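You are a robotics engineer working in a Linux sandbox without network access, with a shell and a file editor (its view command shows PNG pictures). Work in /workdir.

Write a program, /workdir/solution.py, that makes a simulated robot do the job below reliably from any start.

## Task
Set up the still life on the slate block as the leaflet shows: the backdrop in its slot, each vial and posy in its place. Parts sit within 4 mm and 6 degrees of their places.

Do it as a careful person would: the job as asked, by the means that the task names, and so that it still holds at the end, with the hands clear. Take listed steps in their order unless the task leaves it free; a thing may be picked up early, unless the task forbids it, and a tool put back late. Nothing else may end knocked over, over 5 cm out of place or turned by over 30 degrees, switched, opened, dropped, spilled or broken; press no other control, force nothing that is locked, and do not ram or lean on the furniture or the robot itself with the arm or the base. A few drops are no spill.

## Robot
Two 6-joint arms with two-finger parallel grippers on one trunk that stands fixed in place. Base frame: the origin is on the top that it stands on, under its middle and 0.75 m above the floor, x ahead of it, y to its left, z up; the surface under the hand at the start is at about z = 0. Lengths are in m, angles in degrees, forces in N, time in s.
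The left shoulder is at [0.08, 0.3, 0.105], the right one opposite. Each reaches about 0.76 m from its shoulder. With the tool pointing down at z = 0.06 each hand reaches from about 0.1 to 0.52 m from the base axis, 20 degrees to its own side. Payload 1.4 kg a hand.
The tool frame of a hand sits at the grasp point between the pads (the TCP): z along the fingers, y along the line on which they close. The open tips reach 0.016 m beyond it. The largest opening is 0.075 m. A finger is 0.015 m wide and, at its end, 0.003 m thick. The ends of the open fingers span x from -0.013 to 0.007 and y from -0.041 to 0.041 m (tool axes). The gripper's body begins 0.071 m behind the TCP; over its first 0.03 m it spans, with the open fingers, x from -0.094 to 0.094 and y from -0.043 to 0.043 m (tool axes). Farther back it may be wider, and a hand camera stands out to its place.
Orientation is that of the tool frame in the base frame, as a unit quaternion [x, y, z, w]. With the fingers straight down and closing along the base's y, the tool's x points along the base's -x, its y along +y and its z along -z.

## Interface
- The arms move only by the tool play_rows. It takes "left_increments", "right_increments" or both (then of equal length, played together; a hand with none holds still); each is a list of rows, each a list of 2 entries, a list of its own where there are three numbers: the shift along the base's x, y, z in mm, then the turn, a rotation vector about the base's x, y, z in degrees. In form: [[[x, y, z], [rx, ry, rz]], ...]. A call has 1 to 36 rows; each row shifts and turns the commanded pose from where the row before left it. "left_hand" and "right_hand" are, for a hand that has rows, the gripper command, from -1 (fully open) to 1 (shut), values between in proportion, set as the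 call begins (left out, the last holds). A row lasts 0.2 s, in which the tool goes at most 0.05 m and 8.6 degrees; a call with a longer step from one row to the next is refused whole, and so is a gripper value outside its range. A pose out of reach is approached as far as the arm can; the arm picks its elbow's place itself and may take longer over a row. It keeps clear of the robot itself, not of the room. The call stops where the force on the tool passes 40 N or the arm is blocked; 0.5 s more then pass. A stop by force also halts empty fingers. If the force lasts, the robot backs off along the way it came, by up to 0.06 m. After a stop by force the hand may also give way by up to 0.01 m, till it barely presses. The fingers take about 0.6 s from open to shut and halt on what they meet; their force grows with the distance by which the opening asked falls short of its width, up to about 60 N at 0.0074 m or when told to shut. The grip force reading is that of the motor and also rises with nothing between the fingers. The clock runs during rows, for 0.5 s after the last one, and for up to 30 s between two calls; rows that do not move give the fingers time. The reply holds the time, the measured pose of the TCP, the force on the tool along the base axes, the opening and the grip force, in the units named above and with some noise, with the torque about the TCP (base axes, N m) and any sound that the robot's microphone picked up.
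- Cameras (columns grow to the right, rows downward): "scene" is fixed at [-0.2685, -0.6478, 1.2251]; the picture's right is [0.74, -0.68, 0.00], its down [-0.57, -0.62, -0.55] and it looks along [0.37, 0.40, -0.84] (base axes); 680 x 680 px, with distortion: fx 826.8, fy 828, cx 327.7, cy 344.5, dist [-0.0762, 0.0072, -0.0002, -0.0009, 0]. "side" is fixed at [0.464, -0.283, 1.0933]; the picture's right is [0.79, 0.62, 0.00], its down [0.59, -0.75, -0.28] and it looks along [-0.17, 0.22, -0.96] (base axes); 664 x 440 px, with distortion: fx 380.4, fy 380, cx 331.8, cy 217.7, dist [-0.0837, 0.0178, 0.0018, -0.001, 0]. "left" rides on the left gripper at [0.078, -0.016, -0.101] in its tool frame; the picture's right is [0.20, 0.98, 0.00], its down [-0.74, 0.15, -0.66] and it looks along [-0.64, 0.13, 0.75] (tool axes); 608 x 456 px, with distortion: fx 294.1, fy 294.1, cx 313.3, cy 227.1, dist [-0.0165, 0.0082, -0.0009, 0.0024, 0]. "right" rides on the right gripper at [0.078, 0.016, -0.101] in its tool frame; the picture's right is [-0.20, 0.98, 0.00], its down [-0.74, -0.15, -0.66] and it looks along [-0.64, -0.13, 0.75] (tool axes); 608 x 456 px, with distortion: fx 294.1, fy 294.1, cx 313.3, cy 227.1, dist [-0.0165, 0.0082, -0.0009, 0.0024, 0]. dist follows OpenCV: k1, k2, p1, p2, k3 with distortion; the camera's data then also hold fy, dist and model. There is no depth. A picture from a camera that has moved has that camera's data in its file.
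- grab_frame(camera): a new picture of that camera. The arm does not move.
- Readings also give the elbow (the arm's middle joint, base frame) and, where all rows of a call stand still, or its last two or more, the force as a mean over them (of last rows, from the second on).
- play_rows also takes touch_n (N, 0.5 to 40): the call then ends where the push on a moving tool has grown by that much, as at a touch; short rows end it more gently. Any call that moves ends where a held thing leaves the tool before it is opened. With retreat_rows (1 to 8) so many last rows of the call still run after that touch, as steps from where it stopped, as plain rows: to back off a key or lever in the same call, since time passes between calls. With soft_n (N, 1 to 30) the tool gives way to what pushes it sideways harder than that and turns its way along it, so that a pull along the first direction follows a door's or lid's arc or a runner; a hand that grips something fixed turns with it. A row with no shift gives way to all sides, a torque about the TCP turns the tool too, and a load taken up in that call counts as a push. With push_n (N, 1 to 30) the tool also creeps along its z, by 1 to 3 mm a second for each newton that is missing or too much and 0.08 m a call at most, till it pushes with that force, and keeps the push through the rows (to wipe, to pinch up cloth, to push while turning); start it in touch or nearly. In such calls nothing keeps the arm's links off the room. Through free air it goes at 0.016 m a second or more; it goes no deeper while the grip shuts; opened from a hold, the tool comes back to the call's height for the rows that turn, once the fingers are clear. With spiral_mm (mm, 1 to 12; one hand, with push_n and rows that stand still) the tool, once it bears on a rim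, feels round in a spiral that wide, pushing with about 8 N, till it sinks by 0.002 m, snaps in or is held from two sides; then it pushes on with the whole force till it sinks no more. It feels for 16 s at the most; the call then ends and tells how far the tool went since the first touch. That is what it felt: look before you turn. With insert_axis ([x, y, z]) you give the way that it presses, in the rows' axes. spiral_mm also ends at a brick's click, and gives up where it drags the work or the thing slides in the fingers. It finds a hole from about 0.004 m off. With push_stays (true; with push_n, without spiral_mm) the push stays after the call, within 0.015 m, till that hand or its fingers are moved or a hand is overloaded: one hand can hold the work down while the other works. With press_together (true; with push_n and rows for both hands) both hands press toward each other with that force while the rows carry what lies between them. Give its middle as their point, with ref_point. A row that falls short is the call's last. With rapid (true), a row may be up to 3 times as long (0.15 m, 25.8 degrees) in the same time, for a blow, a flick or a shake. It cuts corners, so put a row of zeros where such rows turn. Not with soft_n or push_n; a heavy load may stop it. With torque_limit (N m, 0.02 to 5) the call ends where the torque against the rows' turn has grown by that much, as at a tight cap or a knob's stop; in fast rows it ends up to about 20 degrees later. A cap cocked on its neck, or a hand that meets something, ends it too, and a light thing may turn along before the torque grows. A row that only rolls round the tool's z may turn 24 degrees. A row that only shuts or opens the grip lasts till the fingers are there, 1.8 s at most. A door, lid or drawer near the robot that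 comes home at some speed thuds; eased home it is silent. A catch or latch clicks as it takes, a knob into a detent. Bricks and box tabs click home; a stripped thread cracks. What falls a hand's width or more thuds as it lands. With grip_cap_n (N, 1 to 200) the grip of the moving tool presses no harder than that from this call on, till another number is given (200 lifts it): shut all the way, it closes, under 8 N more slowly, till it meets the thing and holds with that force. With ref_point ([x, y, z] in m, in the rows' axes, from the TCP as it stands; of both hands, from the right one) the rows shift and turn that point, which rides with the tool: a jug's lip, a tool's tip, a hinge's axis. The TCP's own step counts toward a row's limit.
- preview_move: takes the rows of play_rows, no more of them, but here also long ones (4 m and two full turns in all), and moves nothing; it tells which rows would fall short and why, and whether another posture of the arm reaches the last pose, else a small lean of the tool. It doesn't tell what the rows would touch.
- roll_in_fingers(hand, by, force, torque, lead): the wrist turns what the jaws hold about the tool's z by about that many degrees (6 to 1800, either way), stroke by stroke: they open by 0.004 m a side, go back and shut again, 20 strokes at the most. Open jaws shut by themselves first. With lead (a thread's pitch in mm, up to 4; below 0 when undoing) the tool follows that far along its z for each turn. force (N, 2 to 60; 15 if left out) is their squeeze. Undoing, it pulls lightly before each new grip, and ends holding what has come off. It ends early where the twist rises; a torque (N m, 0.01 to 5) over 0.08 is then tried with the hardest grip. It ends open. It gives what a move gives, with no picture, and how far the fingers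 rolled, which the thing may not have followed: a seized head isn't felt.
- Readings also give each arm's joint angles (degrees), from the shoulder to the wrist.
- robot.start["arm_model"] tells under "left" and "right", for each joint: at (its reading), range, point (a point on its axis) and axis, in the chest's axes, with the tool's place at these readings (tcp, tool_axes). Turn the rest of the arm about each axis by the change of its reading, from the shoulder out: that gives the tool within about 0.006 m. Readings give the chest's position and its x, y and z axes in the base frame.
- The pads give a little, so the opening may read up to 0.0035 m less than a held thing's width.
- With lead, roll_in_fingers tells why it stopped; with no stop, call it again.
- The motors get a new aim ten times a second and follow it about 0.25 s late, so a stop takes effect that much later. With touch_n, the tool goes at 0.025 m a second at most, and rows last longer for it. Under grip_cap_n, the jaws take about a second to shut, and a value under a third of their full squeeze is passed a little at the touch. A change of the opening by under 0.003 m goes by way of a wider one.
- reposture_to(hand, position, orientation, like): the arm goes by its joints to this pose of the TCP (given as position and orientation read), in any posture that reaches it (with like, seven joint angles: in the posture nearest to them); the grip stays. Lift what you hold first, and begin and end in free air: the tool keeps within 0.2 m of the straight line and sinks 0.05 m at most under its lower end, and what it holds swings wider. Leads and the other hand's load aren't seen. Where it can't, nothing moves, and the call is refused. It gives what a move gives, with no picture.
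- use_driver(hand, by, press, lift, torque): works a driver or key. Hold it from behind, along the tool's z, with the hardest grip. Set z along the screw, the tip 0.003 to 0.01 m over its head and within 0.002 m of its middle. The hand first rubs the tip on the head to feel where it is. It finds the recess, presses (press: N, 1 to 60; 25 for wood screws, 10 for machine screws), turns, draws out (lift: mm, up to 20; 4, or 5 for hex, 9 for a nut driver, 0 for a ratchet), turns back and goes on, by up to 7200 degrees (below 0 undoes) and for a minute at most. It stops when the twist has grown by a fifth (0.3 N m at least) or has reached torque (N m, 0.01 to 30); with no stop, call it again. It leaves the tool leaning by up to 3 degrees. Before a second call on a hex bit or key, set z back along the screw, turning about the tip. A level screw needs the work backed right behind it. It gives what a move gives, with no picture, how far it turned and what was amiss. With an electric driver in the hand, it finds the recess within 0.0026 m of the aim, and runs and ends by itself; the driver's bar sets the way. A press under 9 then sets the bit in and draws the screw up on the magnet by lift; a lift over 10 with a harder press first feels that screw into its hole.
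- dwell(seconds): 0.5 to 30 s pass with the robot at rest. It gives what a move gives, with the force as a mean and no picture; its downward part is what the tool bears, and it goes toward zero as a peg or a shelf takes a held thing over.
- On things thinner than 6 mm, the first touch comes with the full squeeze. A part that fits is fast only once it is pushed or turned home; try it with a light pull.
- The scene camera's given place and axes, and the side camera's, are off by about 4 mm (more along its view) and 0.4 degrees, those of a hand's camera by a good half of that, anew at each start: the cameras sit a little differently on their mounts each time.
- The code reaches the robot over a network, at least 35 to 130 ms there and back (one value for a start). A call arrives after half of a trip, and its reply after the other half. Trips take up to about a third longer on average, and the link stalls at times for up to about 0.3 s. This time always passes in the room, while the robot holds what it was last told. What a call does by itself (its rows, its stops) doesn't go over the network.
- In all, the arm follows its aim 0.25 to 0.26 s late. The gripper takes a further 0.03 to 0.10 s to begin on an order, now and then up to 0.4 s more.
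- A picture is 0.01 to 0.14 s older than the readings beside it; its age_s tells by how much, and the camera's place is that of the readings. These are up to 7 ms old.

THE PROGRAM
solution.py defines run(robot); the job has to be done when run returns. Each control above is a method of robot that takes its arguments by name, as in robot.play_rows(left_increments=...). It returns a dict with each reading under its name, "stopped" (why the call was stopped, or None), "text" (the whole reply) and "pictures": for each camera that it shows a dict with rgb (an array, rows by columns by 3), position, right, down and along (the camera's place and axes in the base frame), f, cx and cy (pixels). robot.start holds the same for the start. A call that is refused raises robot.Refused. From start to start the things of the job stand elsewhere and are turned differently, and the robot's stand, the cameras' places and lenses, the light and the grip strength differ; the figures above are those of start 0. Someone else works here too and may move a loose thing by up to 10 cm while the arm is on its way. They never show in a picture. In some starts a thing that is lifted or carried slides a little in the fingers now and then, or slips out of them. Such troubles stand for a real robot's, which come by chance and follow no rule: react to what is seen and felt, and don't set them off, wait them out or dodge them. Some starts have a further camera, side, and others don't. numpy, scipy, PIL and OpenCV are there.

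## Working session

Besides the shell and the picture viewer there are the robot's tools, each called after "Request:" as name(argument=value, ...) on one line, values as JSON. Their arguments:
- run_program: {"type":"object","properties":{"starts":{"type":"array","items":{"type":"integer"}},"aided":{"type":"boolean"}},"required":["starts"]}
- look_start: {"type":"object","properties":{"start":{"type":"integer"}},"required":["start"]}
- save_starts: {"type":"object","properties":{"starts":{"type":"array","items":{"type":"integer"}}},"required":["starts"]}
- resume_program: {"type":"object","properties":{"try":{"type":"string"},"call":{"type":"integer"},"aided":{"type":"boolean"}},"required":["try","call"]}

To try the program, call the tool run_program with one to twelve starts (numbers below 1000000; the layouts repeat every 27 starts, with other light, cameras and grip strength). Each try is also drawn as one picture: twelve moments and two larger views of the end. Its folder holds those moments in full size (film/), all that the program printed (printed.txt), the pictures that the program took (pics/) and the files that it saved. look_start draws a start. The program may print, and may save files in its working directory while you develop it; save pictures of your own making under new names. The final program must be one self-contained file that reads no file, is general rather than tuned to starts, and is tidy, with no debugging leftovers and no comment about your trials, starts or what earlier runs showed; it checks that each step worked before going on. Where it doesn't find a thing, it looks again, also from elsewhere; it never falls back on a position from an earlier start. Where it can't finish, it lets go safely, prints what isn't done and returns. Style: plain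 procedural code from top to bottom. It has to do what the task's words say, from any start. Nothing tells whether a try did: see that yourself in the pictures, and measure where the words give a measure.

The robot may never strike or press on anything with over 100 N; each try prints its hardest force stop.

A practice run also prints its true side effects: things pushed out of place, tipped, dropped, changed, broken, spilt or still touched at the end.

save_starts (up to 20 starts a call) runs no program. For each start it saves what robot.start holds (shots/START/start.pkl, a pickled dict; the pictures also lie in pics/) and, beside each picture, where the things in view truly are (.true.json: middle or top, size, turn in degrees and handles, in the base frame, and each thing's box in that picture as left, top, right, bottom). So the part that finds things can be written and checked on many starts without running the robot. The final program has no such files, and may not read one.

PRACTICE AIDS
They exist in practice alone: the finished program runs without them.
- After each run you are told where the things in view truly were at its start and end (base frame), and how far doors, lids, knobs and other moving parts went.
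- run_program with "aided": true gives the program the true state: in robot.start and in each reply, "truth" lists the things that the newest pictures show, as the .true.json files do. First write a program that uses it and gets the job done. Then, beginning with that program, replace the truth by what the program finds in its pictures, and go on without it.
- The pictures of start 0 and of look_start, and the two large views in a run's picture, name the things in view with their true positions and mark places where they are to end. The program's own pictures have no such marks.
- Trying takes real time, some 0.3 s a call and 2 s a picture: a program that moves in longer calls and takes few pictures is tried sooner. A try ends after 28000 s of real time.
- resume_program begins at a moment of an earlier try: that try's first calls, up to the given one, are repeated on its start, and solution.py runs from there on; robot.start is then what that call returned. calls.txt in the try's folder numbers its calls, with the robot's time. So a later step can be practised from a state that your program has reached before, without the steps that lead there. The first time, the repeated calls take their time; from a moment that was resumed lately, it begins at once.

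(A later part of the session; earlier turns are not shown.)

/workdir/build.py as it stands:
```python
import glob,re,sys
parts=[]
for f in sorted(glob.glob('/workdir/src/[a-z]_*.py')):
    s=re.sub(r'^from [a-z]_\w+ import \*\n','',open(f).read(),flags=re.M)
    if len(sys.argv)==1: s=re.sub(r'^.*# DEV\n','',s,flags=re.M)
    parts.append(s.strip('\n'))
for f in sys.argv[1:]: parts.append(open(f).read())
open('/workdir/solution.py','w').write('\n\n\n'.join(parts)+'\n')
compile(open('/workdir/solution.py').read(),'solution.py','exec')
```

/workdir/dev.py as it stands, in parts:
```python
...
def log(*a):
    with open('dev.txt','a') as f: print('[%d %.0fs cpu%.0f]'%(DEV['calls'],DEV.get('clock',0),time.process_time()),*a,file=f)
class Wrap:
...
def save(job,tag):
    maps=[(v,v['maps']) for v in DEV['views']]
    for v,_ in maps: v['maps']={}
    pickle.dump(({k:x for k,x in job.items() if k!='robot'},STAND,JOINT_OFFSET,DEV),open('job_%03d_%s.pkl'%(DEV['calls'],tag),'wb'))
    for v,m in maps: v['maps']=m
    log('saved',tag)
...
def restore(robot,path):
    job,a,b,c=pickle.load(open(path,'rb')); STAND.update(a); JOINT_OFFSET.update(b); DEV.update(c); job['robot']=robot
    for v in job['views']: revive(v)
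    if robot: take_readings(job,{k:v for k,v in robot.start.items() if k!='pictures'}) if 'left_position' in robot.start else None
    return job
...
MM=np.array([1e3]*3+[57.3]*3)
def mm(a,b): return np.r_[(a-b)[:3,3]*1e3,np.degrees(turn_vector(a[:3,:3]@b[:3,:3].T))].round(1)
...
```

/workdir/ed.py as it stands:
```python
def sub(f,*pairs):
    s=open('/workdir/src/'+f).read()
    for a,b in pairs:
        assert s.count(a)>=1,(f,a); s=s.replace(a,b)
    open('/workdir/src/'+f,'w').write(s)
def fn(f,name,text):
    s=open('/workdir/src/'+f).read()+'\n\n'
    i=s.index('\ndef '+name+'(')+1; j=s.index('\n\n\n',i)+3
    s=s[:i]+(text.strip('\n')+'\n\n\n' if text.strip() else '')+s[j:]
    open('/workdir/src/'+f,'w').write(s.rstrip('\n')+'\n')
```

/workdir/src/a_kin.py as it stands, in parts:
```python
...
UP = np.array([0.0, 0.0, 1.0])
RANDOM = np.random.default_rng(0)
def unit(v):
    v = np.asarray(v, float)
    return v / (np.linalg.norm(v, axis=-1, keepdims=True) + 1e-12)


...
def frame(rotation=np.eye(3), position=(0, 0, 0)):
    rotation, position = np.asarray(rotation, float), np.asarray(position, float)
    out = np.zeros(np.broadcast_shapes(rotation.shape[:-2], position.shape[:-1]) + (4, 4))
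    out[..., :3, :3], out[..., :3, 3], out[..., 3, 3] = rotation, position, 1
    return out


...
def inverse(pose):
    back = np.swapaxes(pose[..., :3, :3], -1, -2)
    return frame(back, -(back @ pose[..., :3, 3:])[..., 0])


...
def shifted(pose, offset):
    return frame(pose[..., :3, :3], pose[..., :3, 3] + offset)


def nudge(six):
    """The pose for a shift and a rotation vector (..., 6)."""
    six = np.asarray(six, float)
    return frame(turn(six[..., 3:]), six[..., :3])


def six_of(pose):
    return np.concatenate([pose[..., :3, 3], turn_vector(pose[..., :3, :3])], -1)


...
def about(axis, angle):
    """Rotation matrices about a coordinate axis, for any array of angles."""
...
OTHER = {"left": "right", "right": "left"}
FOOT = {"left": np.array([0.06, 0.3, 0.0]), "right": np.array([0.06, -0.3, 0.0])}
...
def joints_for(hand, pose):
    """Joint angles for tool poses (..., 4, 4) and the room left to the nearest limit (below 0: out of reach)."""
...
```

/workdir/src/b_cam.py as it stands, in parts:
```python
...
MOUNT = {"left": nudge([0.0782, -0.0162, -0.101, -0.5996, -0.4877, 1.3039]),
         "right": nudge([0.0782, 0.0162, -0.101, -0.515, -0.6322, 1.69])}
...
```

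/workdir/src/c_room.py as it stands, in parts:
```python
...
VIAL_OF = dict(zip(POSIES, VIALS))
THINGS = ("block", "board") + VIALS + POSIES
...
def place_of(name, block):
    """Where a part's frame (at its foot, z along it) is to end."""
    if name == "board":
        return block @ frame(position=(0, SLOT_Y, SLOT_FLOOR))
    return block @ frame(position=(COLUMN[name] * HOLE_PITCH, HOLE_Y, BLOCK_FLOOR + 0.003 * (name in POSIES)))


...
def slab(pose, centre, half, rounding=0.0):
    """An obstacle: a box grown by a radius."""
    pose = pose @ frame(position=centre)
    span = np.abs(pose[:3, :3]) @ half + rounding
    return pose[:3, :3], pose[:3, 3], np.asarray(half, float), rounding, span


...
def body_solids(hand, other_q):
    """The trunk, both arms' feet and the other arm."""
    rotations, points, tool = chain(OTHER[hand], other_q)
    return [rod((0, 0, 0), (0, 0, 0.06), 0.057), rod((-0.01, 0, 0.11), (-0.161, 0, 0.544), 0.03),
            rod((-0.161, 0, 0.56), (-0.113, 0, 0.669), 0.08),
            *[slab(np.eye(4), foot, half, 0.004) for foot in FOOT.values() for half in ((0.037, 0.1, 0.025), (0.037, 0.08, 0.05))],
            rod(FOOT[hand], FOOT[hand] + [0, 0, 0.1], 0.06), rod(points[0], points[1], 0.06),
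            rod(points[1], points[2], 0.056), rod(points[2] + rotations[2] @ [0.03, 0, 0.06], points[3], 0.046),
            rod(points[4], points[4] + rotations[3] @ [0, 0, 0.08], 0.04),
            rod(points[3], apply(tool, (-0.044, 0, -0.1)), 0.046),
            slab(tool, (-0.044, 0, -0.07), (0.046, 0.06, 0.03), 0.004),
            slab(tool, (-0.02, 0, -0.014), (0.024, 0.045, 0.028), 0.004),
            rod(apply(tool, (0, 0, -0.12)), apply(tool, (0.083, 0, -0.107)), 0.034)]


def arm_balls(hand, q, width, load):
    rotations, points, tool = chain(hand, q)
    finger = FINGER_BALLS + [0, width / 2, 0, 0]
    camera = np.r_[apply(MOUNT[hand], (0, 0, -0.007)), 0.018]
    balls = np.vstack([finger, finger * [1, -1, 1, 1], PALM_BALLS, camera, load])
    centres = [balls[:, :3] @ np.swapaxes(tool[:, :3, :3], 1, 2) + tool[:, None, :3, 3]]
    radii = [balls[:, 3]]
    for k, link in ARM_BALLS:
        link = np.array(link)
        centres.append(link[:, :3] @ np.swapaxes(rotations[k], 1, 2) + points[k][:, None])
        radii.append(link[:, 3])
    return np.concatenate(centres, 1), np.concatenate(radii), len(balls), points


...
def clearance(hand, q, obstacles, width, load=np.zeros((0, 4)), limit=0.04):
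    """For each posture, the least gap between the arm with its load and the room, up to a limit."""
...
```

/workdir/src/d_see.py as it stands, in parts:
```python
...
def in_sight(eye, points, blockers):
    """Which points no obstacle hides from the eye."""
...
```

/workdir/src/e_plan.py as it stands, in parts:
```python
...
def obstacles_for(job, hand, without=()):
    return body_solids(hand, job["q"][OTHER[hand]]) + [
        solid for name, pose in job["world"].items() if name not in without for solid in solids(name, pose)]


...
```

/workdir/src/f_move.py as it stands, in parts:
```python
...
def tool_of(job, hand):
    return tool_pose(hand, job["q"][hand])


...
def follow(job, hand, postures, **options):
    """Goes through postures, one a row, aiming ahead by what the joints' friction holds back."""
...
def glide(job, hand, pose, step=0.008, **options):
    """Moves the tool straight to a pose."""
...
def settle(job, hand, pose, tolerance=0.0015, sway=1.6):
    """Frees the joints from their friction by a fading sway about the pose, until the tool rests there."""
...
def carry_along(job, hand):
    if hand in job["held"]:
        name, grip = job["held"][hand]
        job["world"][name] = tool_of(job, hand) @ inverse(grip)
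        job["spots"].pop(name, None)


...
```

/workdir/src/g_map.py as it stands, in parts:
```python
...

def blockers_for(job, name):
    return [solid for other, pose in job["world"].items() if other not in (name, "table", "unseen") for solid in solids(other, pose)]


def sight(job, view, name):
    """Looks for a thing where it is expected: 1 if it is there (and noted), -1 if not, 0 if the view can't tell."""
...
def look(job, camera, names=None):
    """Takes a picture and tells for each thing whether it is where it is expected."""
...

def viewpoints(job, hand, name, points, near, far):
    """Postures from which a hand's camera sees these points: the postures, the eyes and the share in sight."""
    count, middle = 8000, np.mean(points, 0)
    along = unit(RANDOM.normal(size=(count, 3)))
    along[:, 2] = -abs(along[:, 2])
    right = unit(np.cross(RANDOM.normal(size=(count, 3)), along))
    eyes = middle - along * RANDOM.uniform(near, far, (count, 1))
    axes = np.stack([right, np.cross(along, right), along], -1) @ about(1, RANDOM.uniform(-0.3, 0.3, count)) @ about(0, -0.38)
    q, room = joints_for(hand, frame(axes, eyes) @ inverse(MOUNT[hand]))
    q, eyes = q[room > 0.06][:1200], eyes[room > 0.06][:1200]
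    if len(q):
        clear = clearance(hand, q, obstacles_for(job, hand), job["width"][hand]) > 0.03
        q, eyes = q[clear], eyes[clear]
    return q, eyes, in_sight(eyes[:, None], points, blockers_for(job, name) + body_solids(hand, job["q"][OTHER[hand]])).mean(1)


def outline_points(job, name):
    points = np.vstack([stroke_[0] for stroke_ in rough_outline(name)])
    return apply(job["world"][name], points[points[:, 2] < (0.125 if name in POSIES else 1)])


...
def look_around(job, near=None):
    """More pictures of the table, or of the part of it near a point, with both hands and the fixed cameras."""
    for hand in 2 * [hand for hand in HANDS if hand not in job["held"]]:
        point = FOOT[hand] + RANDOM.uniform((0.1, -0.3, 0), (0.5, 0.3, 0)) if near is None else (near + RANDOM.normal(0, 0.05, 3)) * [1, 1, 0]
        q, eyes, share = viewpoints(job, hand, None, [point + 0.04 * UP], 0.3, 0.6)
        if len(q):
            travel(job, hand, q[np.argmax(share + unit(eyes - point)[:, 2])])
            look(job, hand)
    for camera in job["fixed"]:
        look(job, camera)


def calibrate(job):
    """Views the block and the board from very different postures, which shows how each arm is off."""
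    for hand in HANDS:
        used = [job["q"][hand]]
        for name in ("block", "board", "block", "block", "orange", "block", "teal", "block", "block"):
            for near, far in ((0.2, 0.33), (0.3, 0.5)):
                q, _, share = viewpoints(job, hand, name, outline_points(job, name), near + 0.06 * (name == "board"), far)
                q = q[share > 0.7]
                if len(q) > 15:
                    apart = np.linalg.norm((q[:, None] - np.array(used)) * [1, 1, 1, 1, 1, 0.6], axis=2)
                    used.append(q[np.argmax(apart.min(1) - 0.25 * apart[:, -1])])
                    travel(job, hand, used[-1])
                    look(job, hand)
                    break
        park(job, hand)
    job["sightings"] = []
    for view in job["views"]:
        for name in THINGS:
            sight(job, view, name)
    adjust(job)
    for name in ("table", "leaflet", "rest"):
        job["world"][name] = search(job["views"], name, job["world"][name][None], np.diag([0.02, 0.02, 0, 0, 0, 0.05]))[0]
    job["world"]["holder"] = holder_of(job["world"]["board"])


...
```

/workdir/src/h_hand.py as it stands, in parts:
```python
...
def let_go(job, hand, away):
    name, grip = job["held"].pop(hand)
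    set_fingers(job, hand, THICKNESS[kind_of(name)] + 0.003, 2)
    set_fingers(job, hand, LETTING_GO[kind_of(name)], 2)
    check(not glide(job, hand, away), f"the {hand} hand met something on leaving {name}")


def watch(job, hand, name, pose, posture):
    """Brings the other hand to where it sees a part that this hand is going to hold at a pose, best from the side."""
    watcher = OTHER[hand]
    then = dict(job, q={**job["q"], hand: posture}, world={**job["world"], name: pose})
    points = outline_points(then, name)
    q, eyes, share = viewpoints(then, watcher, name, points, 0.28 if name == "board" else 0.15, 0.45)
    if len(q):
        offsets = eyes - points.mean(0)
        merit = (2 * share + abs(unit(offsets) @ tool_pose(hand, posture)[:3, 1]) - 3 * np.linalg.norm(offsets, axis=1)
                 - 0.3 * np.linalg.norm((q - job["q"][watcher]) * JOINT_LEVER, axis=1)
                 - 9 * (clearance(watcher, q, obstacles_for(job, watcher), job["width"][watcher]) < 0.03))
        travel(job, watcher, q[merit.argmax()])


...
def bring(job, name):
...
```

View /workdir/tmp/a.png

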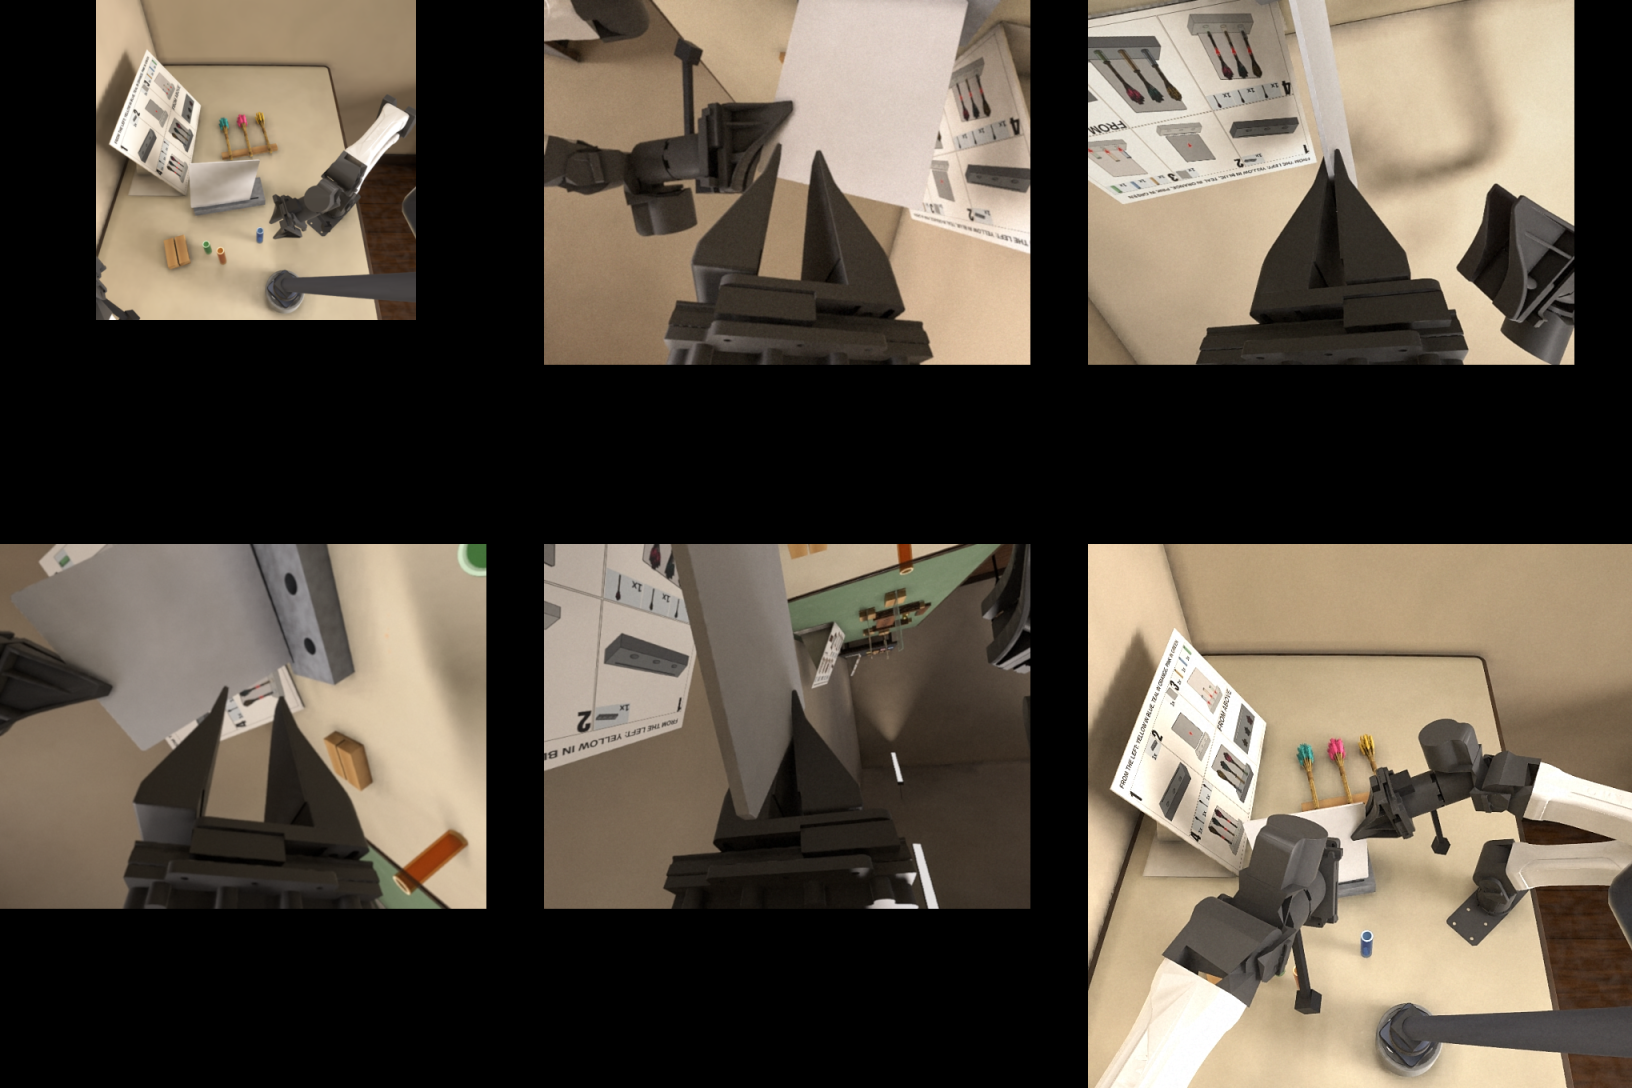

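```bash
cd /workdir && python - <<'E'
from ed import *
sub('c_room.py',("slab(np.eye(4), foot, half, 0.004) for foot in FOOT.values() for half in ((0.037, 0.1, 0.025), (0.037, 0.08, 0.05))","slab(np.eye(4), foot, (0.037, 0.1, 0.066), 0.005) for foot in FOOT.values()"),("(0, 0, -0.007)), 0.018]","(0, 0, -0.007)), 0.02]"))
fn('g_map.py','viewpoints','''def viewpoints(job, hand, names, points, near, far):
    """Postures from which a hand's camera sees these points of things: the postures, the eyes and the share in sight."""
    count, middle = 12000, np.mean(points, 0)
    along = unit(RANDOM.normal(size=(count, 3)))
    along[:, 2] = -abs(along[:, 2])
    right = unit(np.cross(RANDOM.normal(size=(count, 3)), along))
    axes = np.stack([right, np.cross(along, right), along], -1)
    cameras = frame(axes @ about(1, RANDOM.uniform(-0.4, 0.4, count)) @ about(0, RANDOM.uniform(-0.45, -0.25, count)),
                    middle - along * RANDOM.uniform(near, far, (count, 1)))
    q, room = joints_for(hand, cameras @ inverse(MOUNT[hand]))
    q, cameras = q[room > 0.06][:1500], cameras[room > 0.06][:1500]
    if len(q):
        clear = clearance(hand, q, obstacles_for(job, hand), job["width"][hand]) > 0.03
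        q, cameras = q[clear], cameras[clear]
    eyes = cameras[:, :3, 3]
    x, y, z = np.moveaxis((points - eyes[:, None]) @ cameras[:, :3, :3], -1, 0)
    in_picture = (abs(x) < 0.93 * z) & (y > -0.7 * z) & (y < np.maximum(-0.2 * z, abs(x) - 0.45 * z))
    unhidden = in_sight(eyes[:, None], points, blockers_for(job, names) + body_solids(hand, job["q"][OTHER[hand]]))
    return q, eyes, (in_picture & unhidden).mean(1)''')
sub('g_map.py',('def blockers_for(job, name):','def blockers_for(job, names):'),('(name, "table", "unseen")','(*names, "table", "unseen")'),('blockers_for(job, name)\n','blockers_for(job, [name])\n'),
('viewpoints(job, hand, None, [point + 0.04 * UP]','viewpoints(job, hand, THINGS, point[None] + 0.04 * UP'),('viewpoints(job, hand, name, outline','viewpoints(job, hand, [name], outline'),("q = q[share > 0.7]","q = q[share > 0.65]"))
sub('h_hand.py',('''    points = outline_points(then, name)
    q, eyes, share = viewpoints(then, watcher, name, points, 0.28 if name == "board" else 0.15, 0.45)
''','''    points = outline_points(then, name)
    points = points[points[:, 2] < pose[2, 3] + 0.13]
    points = np.vstack([points, outline_points(then, VIAL_OF.get(name, "block"))[::3]])
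    q, eyes, share = viewpoints(then, watcher, [name, VIAL_OF.get(name, "block")], points, 0.16, 0.45)
'''),("(2 * share +","(3 * share +"))
E
cat > tmp/x3.py <<'E'
def trial(job,hand,name,mouth,off,wig=True):
    grip=job['held'][hand][1]; M=mouth@nudge(np.r_[off,np.zeros(6-len(off))]/MM); loc=lambda:(six_of(inverse(mouth)@job['world'][name])*MM).round(1)
    settle(job,hand,shifted(M,.006*UP)@grip,.003,1.2)
    glide(job,hand,shifted(M,.0015*UP)@grip,.002); a=loc()
    glide(job,hand,shifted(M,-.007*UP)@grip,.002); b=loc(); f=job['reply'][hand+'_contact_force']; c=''
    if b[2]>-4 and wig:
        c=[]
        for r in (.001,.002):
            t=np.arange(17)*np.pi/4
            follow(job,hand,joints_for(hand,shifted(M,np.c_[r*np.cos(t),r*np.sin(t),-.007+0*t])@grip)[0]); carry_along(job,hand); c.append(loc()[:3])
            if c[-1][2]<-4: break
    log('T',off,a,b,f,*c)
    glide(job,hand,shifted(job['world'][name],(mouth[2,3]+.006-job['world'][name][2,3])*UP)@grip,.004)
def insert(job,hand,name,parts,leave):
    grip=job['held'][hand][1]; mouth=parts[-1]@frame(position=-0.01*UP)
    for off in ((0,0),(0,.8),(0,-.8),(0,1.6),(0,-1.6),(.8,0),(-.8,0),(1.6,0),(-1.6,0)): trial(job,hand,name,mouth,off)
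    settle(job,hand,shifted(mouth,.006*UP)@grip,.003,1.2)
    glide(job,hand,shifted(mouth,-.007*UP)@grip,.002)
    for r in (.001,.002,.003):
        if job['world'][name][2,3]>mouth[2,3]-.004:
            t=np.arange(17)*np.pi/4; follow(job,hand,joints_for(hand,shifted(mouth,np.c_[r*np.cos(t),r*np.sin(t),-.007+0*t])@grip)[0]); carry_along(job,hand)
    for d in (.012,.017,.021,.025):
        glide(job,hand,shifted(mouth,-d*UP)@grip,.002); log('deep',d,mm(job['world'][name],mouth),job['reply'][hand+'_contact_force'])
    let_go(job,hand,tool_of(job,hand)@leave); job['world'][name]=place_of(name,job['world']['block']); look(job,OTHER[hand]); job['done'].add(name)
def run(robot):
    job=restore(Wrap(robot),'/workdir/runs/009_start10/job_077_board.pkl')
    try:
        insert(job,*job['todo']); bring(job,'blue'); save(job,'afterblue')
    except Exception: print(traceback.format_exc()[-300:])
    save(job,'end')
E
python build.py dev.py tmp/x3.py; sed -n '74,80p' runs/009_start10/calls.txt | cut -c1-150
```

```text
74 204.8 s play_rows
75 204.8 s grab_frame
76 205.2 s grab_frame
77 205.4 s grab_frame
78 209.1 s play_rows
79 210.7 s play_rows
80 229.7 s play_rows
```

Request:
resume_program(try="009_start10", call=77, aided=true)

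```text
start 10: the program ran to its end; ended at 667 s after 166 calls; force stops 0; side effects: none; picture: runs/010_start10/film.png
truly, at the start (base frame, m): slate block middle [0.392, -0.129, 0.015], turned -101.0 degrees; backdrop board middle [0.443, 0.134, 0.116], turned -101.0 degrees; short glass vial middle [0.209, -0.085, 0.028], turned -104.0 degrees; pink dried posy middle [0.379, -0.373, 0.02], turned -91.0 degrees; medium glass vial middle [0.265, -0.217, 0.036], turned 162.0 degrees; yellow dried posy middle [0.309, -0.372, 0.02], turned -91.0 degrees; tall glass vial middle [0.306, 0.199, 0.044], turned -119.0 degrees; teal dried posy middle [0.449, -0.374, 0.02], turned -91.0 degrees; stem rest middle [0.381, -0.298, 0.007], turned -91.0 degrees; slotted block middle [0.445, 0.134, 0.013], turned -101.0 degrees; still life leaflet middle [0.617, -0.163, 0.133], turned -93.0 degrees; clear pane middle [0.276, 0.663, 0.095], turned -90.0 degrees; slotted block middle [0.277, 0.663, 0.013], turned -90.0 degrees
truly, at the end (base frame, m): slate block middle [0.392, -0.129, 0.015], turned -101.0 degrees; backdrop board middle [0.418, -0.134, 0.118], turned -101.0 degrees; short glass vial middle [0.209, -0.085, 0.028], turned -104.0 degrees; pink dried posy middle [0.379, -0.373, 0.02], turned -91.0 degrees; medium glass vial middle [0.387, -0.062, 0.044], turned 81.0 degrees; yellow dried posy middle [0.309, -0.372, 0.02], turned -91.0 degrees; tall glass vial middle [0.306, 0.199, 0.044], turned -119.0 degrees; teal dried posy middle [0.449, -0.374, 0.02], turned -91.0 degrees; slotted block middle [0.445, 0.134, 0.013], turned -101.0 degrees; still life leaflet middle [0.617, -0.163, 0.133], turned -93.0 degrees; stem rest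 middle [0.381, -0.298, 0.007], turned -91.0 degrees
```

```bash
cd /workdir; cut -c1-220 runs/010*/dev.txt
```

```text
[80 212s cpu1] T (0, 0) [-2.   0.2  2.2  0.2  0.2 -0.2] [ 0.  -0.7 -8.9  0.2  0.  -0.3] [1.4, -0.7, -0.4]
[87 233s cpu1] T (0, 0.8) [-1.3  2.2  2.2  0.2  0.2  0. ] [ 0.5  1.2 -0.4 -0.1 -0.4  0.2] [2.9, -0.3, 3.8] [ 2.1 -0.2 -0.1] [ 2.2 -0.4 -0.1]
[91 240s cpu1] T (0, -0.8) [ 0.4 -0.7  0.6  0.3 -0.2  0.1] [-0.  -1.3 -7.1  0.4 -0.2  0. ] [2.4, -1.0, 1.2]
[97 257s cpu1] T (0, 1.6) [-0.6  1.8  0.4  0.3 -0.1 -0.1] [ 0.7  1.3 -0.9 -0.2 -0.5 -0.2] [-0.9, 0.5, 0.2] [ 1.7 -0.5 -0.1] [ 2.  -0.9 -0.2]
[101 265s cpu1] T (0, -1.6) [ 0.7 -0.4  3.3  0.1 -0.4  0.1] [ 0.  -1.8 -7.5  0.3 -0.3  0. ] [1.7, 0.2, 0.1]
[108 285s cpu1] T (0.8, 0) [ 1.   0.4  0.8  0.3 -0.2 -0.1] [ 1.6 -0.4 -0.6 -0.2 -0.6 -0.1] [-0.7, -0.3, 0.7] [ 3.9 -1.4 -0.1] [ 1.6 -1.9 -6.4]
[114 302s cpu2] T (-0.8, 0) [-0.3 -0.5  0.5  0.2 -0.5  0. ] [-0.2 -0.2 -0.7 -0.5 -0.6  0.2] [0.2, 0.1, 1.5] [ 1.  -0.7 -0.1] [ 2.  -1.5 -6.6]
[120 320s cpu2] T (1.6, 0) [ 3.1  0.3  3.5  0.2 -0.6  0.3] [ 3.8  0.3 -0.7 -0.1 -0.8  0.3] [1.3, -0.6, 2.8] [ 3.6 -1.  -0.3] [ 4.1 -1.9 -0.1]
[125 333s cpu2] T (-1.6, 0) [ 0.1 -1.2  3.7 -0.1 -0.6  0. ] [-0.4 -1.1 -0.8 -0.2 -0.8  0.1] [0.2, 0.3, 1.1] [ 0.9 -1.4 -5.4]
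[132 355s cpu2] deep 0.012 [ 1.7  2.7 -0.8  1.3 -0.7 -0.3] [-0.7, -0.7, 3.2]
[133 358s cpu2] deep 0.017 [ 4.9  6.4 -1.4  1.8 -1.3 -0.3] [-0.2, -1.2, 5.1]
[134 361s cpu2] deep 0.021 [ 5.9  7.8 -1.6  2.1 -1.6  0. ] [-2.4, -1.5, 5.4]
[135 364s cpu2] deep 0.025 [ 6.  10.1 -1.5  2.5 -1.8  0.2] [1.1, -2.0, 7.3]
[139 369s cpu2] PLAN blue 0.019 right (-2,62,-45) None
[143 382s cpu3] blue verdict 1 change [-0.1 -0.1  0.  -0.   0.  -0. ] away miss [ 2.3 -2.2  4.4 -1.   0.2  0.7]
[146 392s cpu3]   glide miss [ 0.5 -0.9  3.4 -1.6  0.3  0.9]
[149 403s cpu3]   settle miss [ 1.  -0.8  1.9 -1.   0.4  0.4]
[151 406s cpu3]   width 0.0189 53.7 miss [ 1.2 -0.8  2.  -0.9  0.3  0.3]
[159 430s cpu4]   measured [{'blue': 1, 'block': 1}, {'blue': 1, 'block': 1}, {'blue': 0, 'block': 0}] in tool [ 0.41  0.38  0.23 -0.01 -0.12 -0.01] sd [0.78 0.76 0.76 0.68 0.37 0.68]
[159 430s cpu4] saved blue
[166 453s cpu4] T (0, 0) [ 0.5  5.1  1.7  1.3 -1.8  0.5] [-0.8  2.5 -1.9  0.7 -1.5  0.5] [-0.9, 0.0, 0.1] [-0.7  1.1 -1.7] [-0.4  1.4 -4.6]
[174 477s cpu4] T (0, 0.8) [-0.4  3.4  3.7  0.9 -1.5  0.8] [ 0.4  3.7 -1.3  1.1 -1.4  0.9] [-0.8, -2.0, 1.0] [-1.   2.5 -1. ] [-1.4  0.4 -1. ]
[182 501s cpu4] T (0, -0.8) [ 0.8  4.   1.4  1.5 -1.7  0.7] [-0.   1.  -1.7  0.8 -1.5  0.9] [0.9, -0.1, 0.6] [-0.2  0.9 -1.9] [-0.2  1.2 -5. ]
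[190 524s cpu4] T (0, 1.6) [ 1.3  3.7  3.2  0.7 -1.7  0.6] [ 0.3  2.6 -1.6  0.6 -1.6  0.7] [-0.5, 0.1, 0.2] [-0.6  1.4 -2.1] [-0.3  0.9 -4. ]
[198 548s cpu4] T (0, -1.6) [ 0.8  0.9  2.6  1.2 -1.7  0.8] [-0.1  0.9 -1.7  0.8 -1.4  0.8] [-0.9, 0.3, 0.6] [-0.4  0.6 -2.7] [-0.4  0.9 -4.8]
[206 571s cpu5] T (0.8, 0) [ 2.3  5.   1.9  1.4 -1.7  0.7] [ 1.3  2.  -1.2  0.6 -1.5  0.9] [-1.0, -0.1, 0.2] [ 0.4  0.7 -2.1] [-0.5  0.9 -3.6]
[214 595s cpu5] T (-0.8, 0) [-1.   4.1  2.7  1.2 -1.7  0.7] [-1.5  2.5 -1.2  0.9 -1.5  1. ] [-0.8, 0.9, 1.4] [-3.2  0.1 -1. ] [-5.3  1.8 -0.5]
[221 614s cpu5] T (1.6, 0) [ 0.6  2.5  3.7  1.1 -1.6  1.1] [ 0.4  1.5 -2.6  0.7 -1.5  1.3] [-0.1, -1.0, 0.7] [-0.1  1.2 -4.9]
[229 638s cpu5] T (-1.6, 0) [-2.4  0.5  4.6  0.4 -1.6  0.9] [-1.1  1.  -1.9  0.9 -1.8  1.2] [-1.9, -0.2, 2.6] [-0.6  0.6 -1.9] [-0.8  0.7 -1.9]
[236 656s cpu5] deep 0.012 [ 0.4 -2.3 -8.5  0.1  1.6  1.1] [-0.7, -0.7, -0.4]
[237 658s cpu5] deep 0.017 [ -0.2  -1.2 -14.   -0.1   2.    1.4] [0.6, -1.1, -0.8]
[238 660s cpu5] deep 0.021 [ -0.   -1.1 -18.   -0.2   2.1   1.4] [-1.2, -0.7, 0.1]
[239 662s cpu5] deep 0.025 [  0.4  -1.9 -22.7  -0.2   2.    1.4] [-0.8, -1.0, 0.0]
[243 667s cpu5] saved afterblue
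[243 667s cpu5] saved end
```

```bash
cd /workdir && ls -la . src tmp runs && wc -l src/*
```

```text
.:
total 144
drwxr-xr-x  8 agent agent  4096 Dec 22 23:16 .
drwxr-xr-x 22 root  root   4096 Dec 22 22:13 ..
-rw-r--r--  1 agent agent  1641 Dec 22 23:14 an.py
-rw-r--r--  1 agent agent   438 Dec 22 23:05 build.py
-rw-r--r--  1 agent agent  2554 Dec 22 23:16 dev.py
-rw-r--r--  1 agent agent   426 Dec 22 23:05 ed.py
-rw-r--r--  1 agent agent  2553 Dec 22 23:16 fake.py
drwxr-xr-x  2 agent agent  4096 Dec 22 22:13 pics
drwxr-xr-x 13 agent agent  4096 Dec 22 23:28 runs
drwxr-xr-x 41 agent agent  4096 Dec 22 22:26 shots
-rw-r--r--  1 agent agent 82505 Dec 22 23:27 solution.py
drwxr-xr-x  2 agent agent  4096 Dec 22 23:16 src
drwxr-xr-x  3 agent agent  4096 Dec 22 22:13 start0
drwxr-xr-x  3 agent agent  4096 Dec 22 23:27 tmp
-rw-r--r--  1 agent agent  2624 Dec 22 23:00 tools.py

runs:
total 52
drwxr-xr-x 13 agent agent 4096 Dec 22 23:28 .
drwxr-xr-x  8 agent agent 4096 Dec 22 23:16 ..
drwxr-xr-x  4 agent agent 4096 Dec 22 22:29 003_start0
drwxr-xr-x  4 agent agent 4096 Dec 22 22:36 004_start23
drwxr-xr-x  4 agent agent 4096 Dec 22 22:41 005_start23
drwxr-xr-x  4 agent agent 4096 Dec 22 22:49 006_start23
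drwxr-xr-x  4 agent agent 4096 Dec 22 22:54 007_start23
drwxr-xr-x  5 agent agent 4096 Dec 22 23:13 008_start10
drwxr-xr-x  5 agent agent 4096 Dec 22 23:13 008_start2
drwxr-xr-x  5 agent agent 4096 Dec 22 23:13 008_start4
drwxr-xr-x  5 agent agent 4096 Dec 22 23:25 009_start10
drwxr-xr-x  5 agent agent 4096 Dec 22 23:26 009_start4
drwxr-xr-x  5 agent agent 4096 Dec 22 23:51 010_start10

src:
total 100
drwxr-xr-x 2 agent agent  4096 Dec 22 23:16 .
drwxr-xr-x 8 agent agent  4096 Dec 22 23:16 ..
-rw-r--r-- 1 agent agent  5104 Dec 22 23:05 a_kin.py
-rw-r--r-- 1 agent agent  2471 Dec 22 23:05 b_cam.py
-rw-r--r-- 1 agent agent  8585 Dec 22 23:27 c_room.py
-rw-r--r-- 1 agent agent 19089 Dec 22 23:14 d_see.py
-rw-r--r-- 1 agent agent 14684 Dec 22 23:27 e_plan.py
-rw-r--r-- 1 agent agent  7155 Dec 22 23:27 f_move.py
-rw-r--r-- 1 agent agent 13678 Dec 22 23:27 g_map.py
-rw-r--r-- 1 agent agent  7366 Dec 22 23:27 h_hand.py

tmp:
total 24948
drwxr-xr-x 3 agent agent    4096 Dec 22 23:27 .
drwxr-xr-x 8 agent agent    4096 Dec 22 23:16 ..
-rw-r--r-- 1 agent agent 1576585 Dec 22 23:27 a.png
-rw-r--r-- 1 agent agent 3490240 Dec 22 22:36 b.png
-rw-r--r-- 1 agent agent     524 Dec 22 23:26 c.py
-rw-r--r-- 1 agent agent   25173 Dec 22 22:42 cal23.pkl
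drwxr-xr-x 3 agent agent    4096 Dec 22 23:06 dry
-rw-r--r-- 1 agent agent    1888 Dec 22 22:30 exp_common.py
-rw-r--r-- 1 agent agent     766 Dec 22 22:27 kin0.py
-rw-r--r-- 1 agent agent  531998 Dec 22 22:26 lay.png
-rw-r--r-- 1 agent agent    1457 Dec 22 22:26 lay.py
-rw-r--r-- 1 agent agent 1803942 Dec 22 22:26 leaf.png
-rw-r--r-- 1 agent agent   23890 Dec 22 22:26 o.txt
-rw-r--r-- 1 agent agent    2966 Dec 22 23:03 o0.txt
-rw-r--r-- 1 agent agent    3085 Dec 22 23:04 o1.txt
-rw-r--r-- 1 agent agent  975264 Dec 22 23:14 re_008_start10.pkl
-rw-r--r-- 1 agent agent  907948 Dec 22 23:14 re_008_start2.pkl
-rw-r--r-- 1 agent agent  992762 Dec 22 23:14 re_008_start4.pkl
-rw-r--r-- 1 agent agent 5151925 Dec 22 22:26 scene0.png
-rw-r--r-- 1 agent agent 4766485 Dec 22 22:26 scene1.png
-rw-r--r-- 1 agent agent 5069407 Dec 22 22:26 scene2.png
-rw-r--r-- 1 agent agent     891 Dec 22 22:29 t1.py
-rw-r--r-- 1 agent agent     658 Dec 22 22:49 t10.py
-rw-r--r-- 1 agent agent    1309 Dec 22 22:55 t11.py
-rw-r--r-- 1 agent agent     890 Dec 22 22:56 t12.py
-rw-r--r-- 1 agent agent    1509 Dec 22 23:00 t13.py
-rw-r--r-- 1 agent agent    1350 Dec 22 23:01 t14.py
-rw-r--r-- 1 agent agent     695 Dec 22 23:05 t15.py
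-rw-r--r-- 1 agent agent    1064 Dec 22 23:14 t16.py
-rw-r--r-- 1 agent agent     469 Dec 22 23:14 t17.py
-rw-r--r-- 1 agent agent    1117 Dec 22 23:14 t18.py
-rw-r--r-- 1 agent agent    3340 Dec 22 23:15 t19.py
-rw-r--r-- 1 agent agent     582 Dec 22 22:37 t2.py
-rw-r--r-- 1 agent agent     691 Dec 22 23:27 t20.py
-rw-r--r-- 1 agent agent    1847 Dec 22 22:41 t3.py
-rw-r--r-- 1 agent agent    5166 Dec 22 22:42 t4.py
-rw-r--r-- 1 agent agent    2167 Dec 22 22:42 t5.py
-rw-r--r-- 1 agent agent    1870 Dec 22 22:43 t6.py
-rw-r--r-- 1 agent agent    1689 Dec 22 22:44 t7.py
-rw-r--r-- 1 agent agent    1800 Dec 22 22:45 t8.py
-rw-r--r-- 1 agent agent    2343 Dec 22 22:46 t9.py
-rw-r--r-- 1 agent agent   34160 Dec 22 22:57 tables0.pkl
-rw-r--r-- 1 agent agent   35948 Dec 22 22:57 tables1.pkl
-rw-r--r-- 1 agent agent     187 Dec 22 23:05 x1.py
-rw-r--r-- 1 agent agent     541 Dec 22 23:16 x2.py
-rw-r--r-- 1 agent agent    1983 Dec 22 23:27 x3.py
  143 src/a_kin.py
   52 src/b_cam.py
  163 src/c_room.py
  327 src/d_see.py
  261 src/e_plan.py
  157 src/f_move.py
  273 src/g_map.py
  147 src/h_hand.py
 1523 total
```

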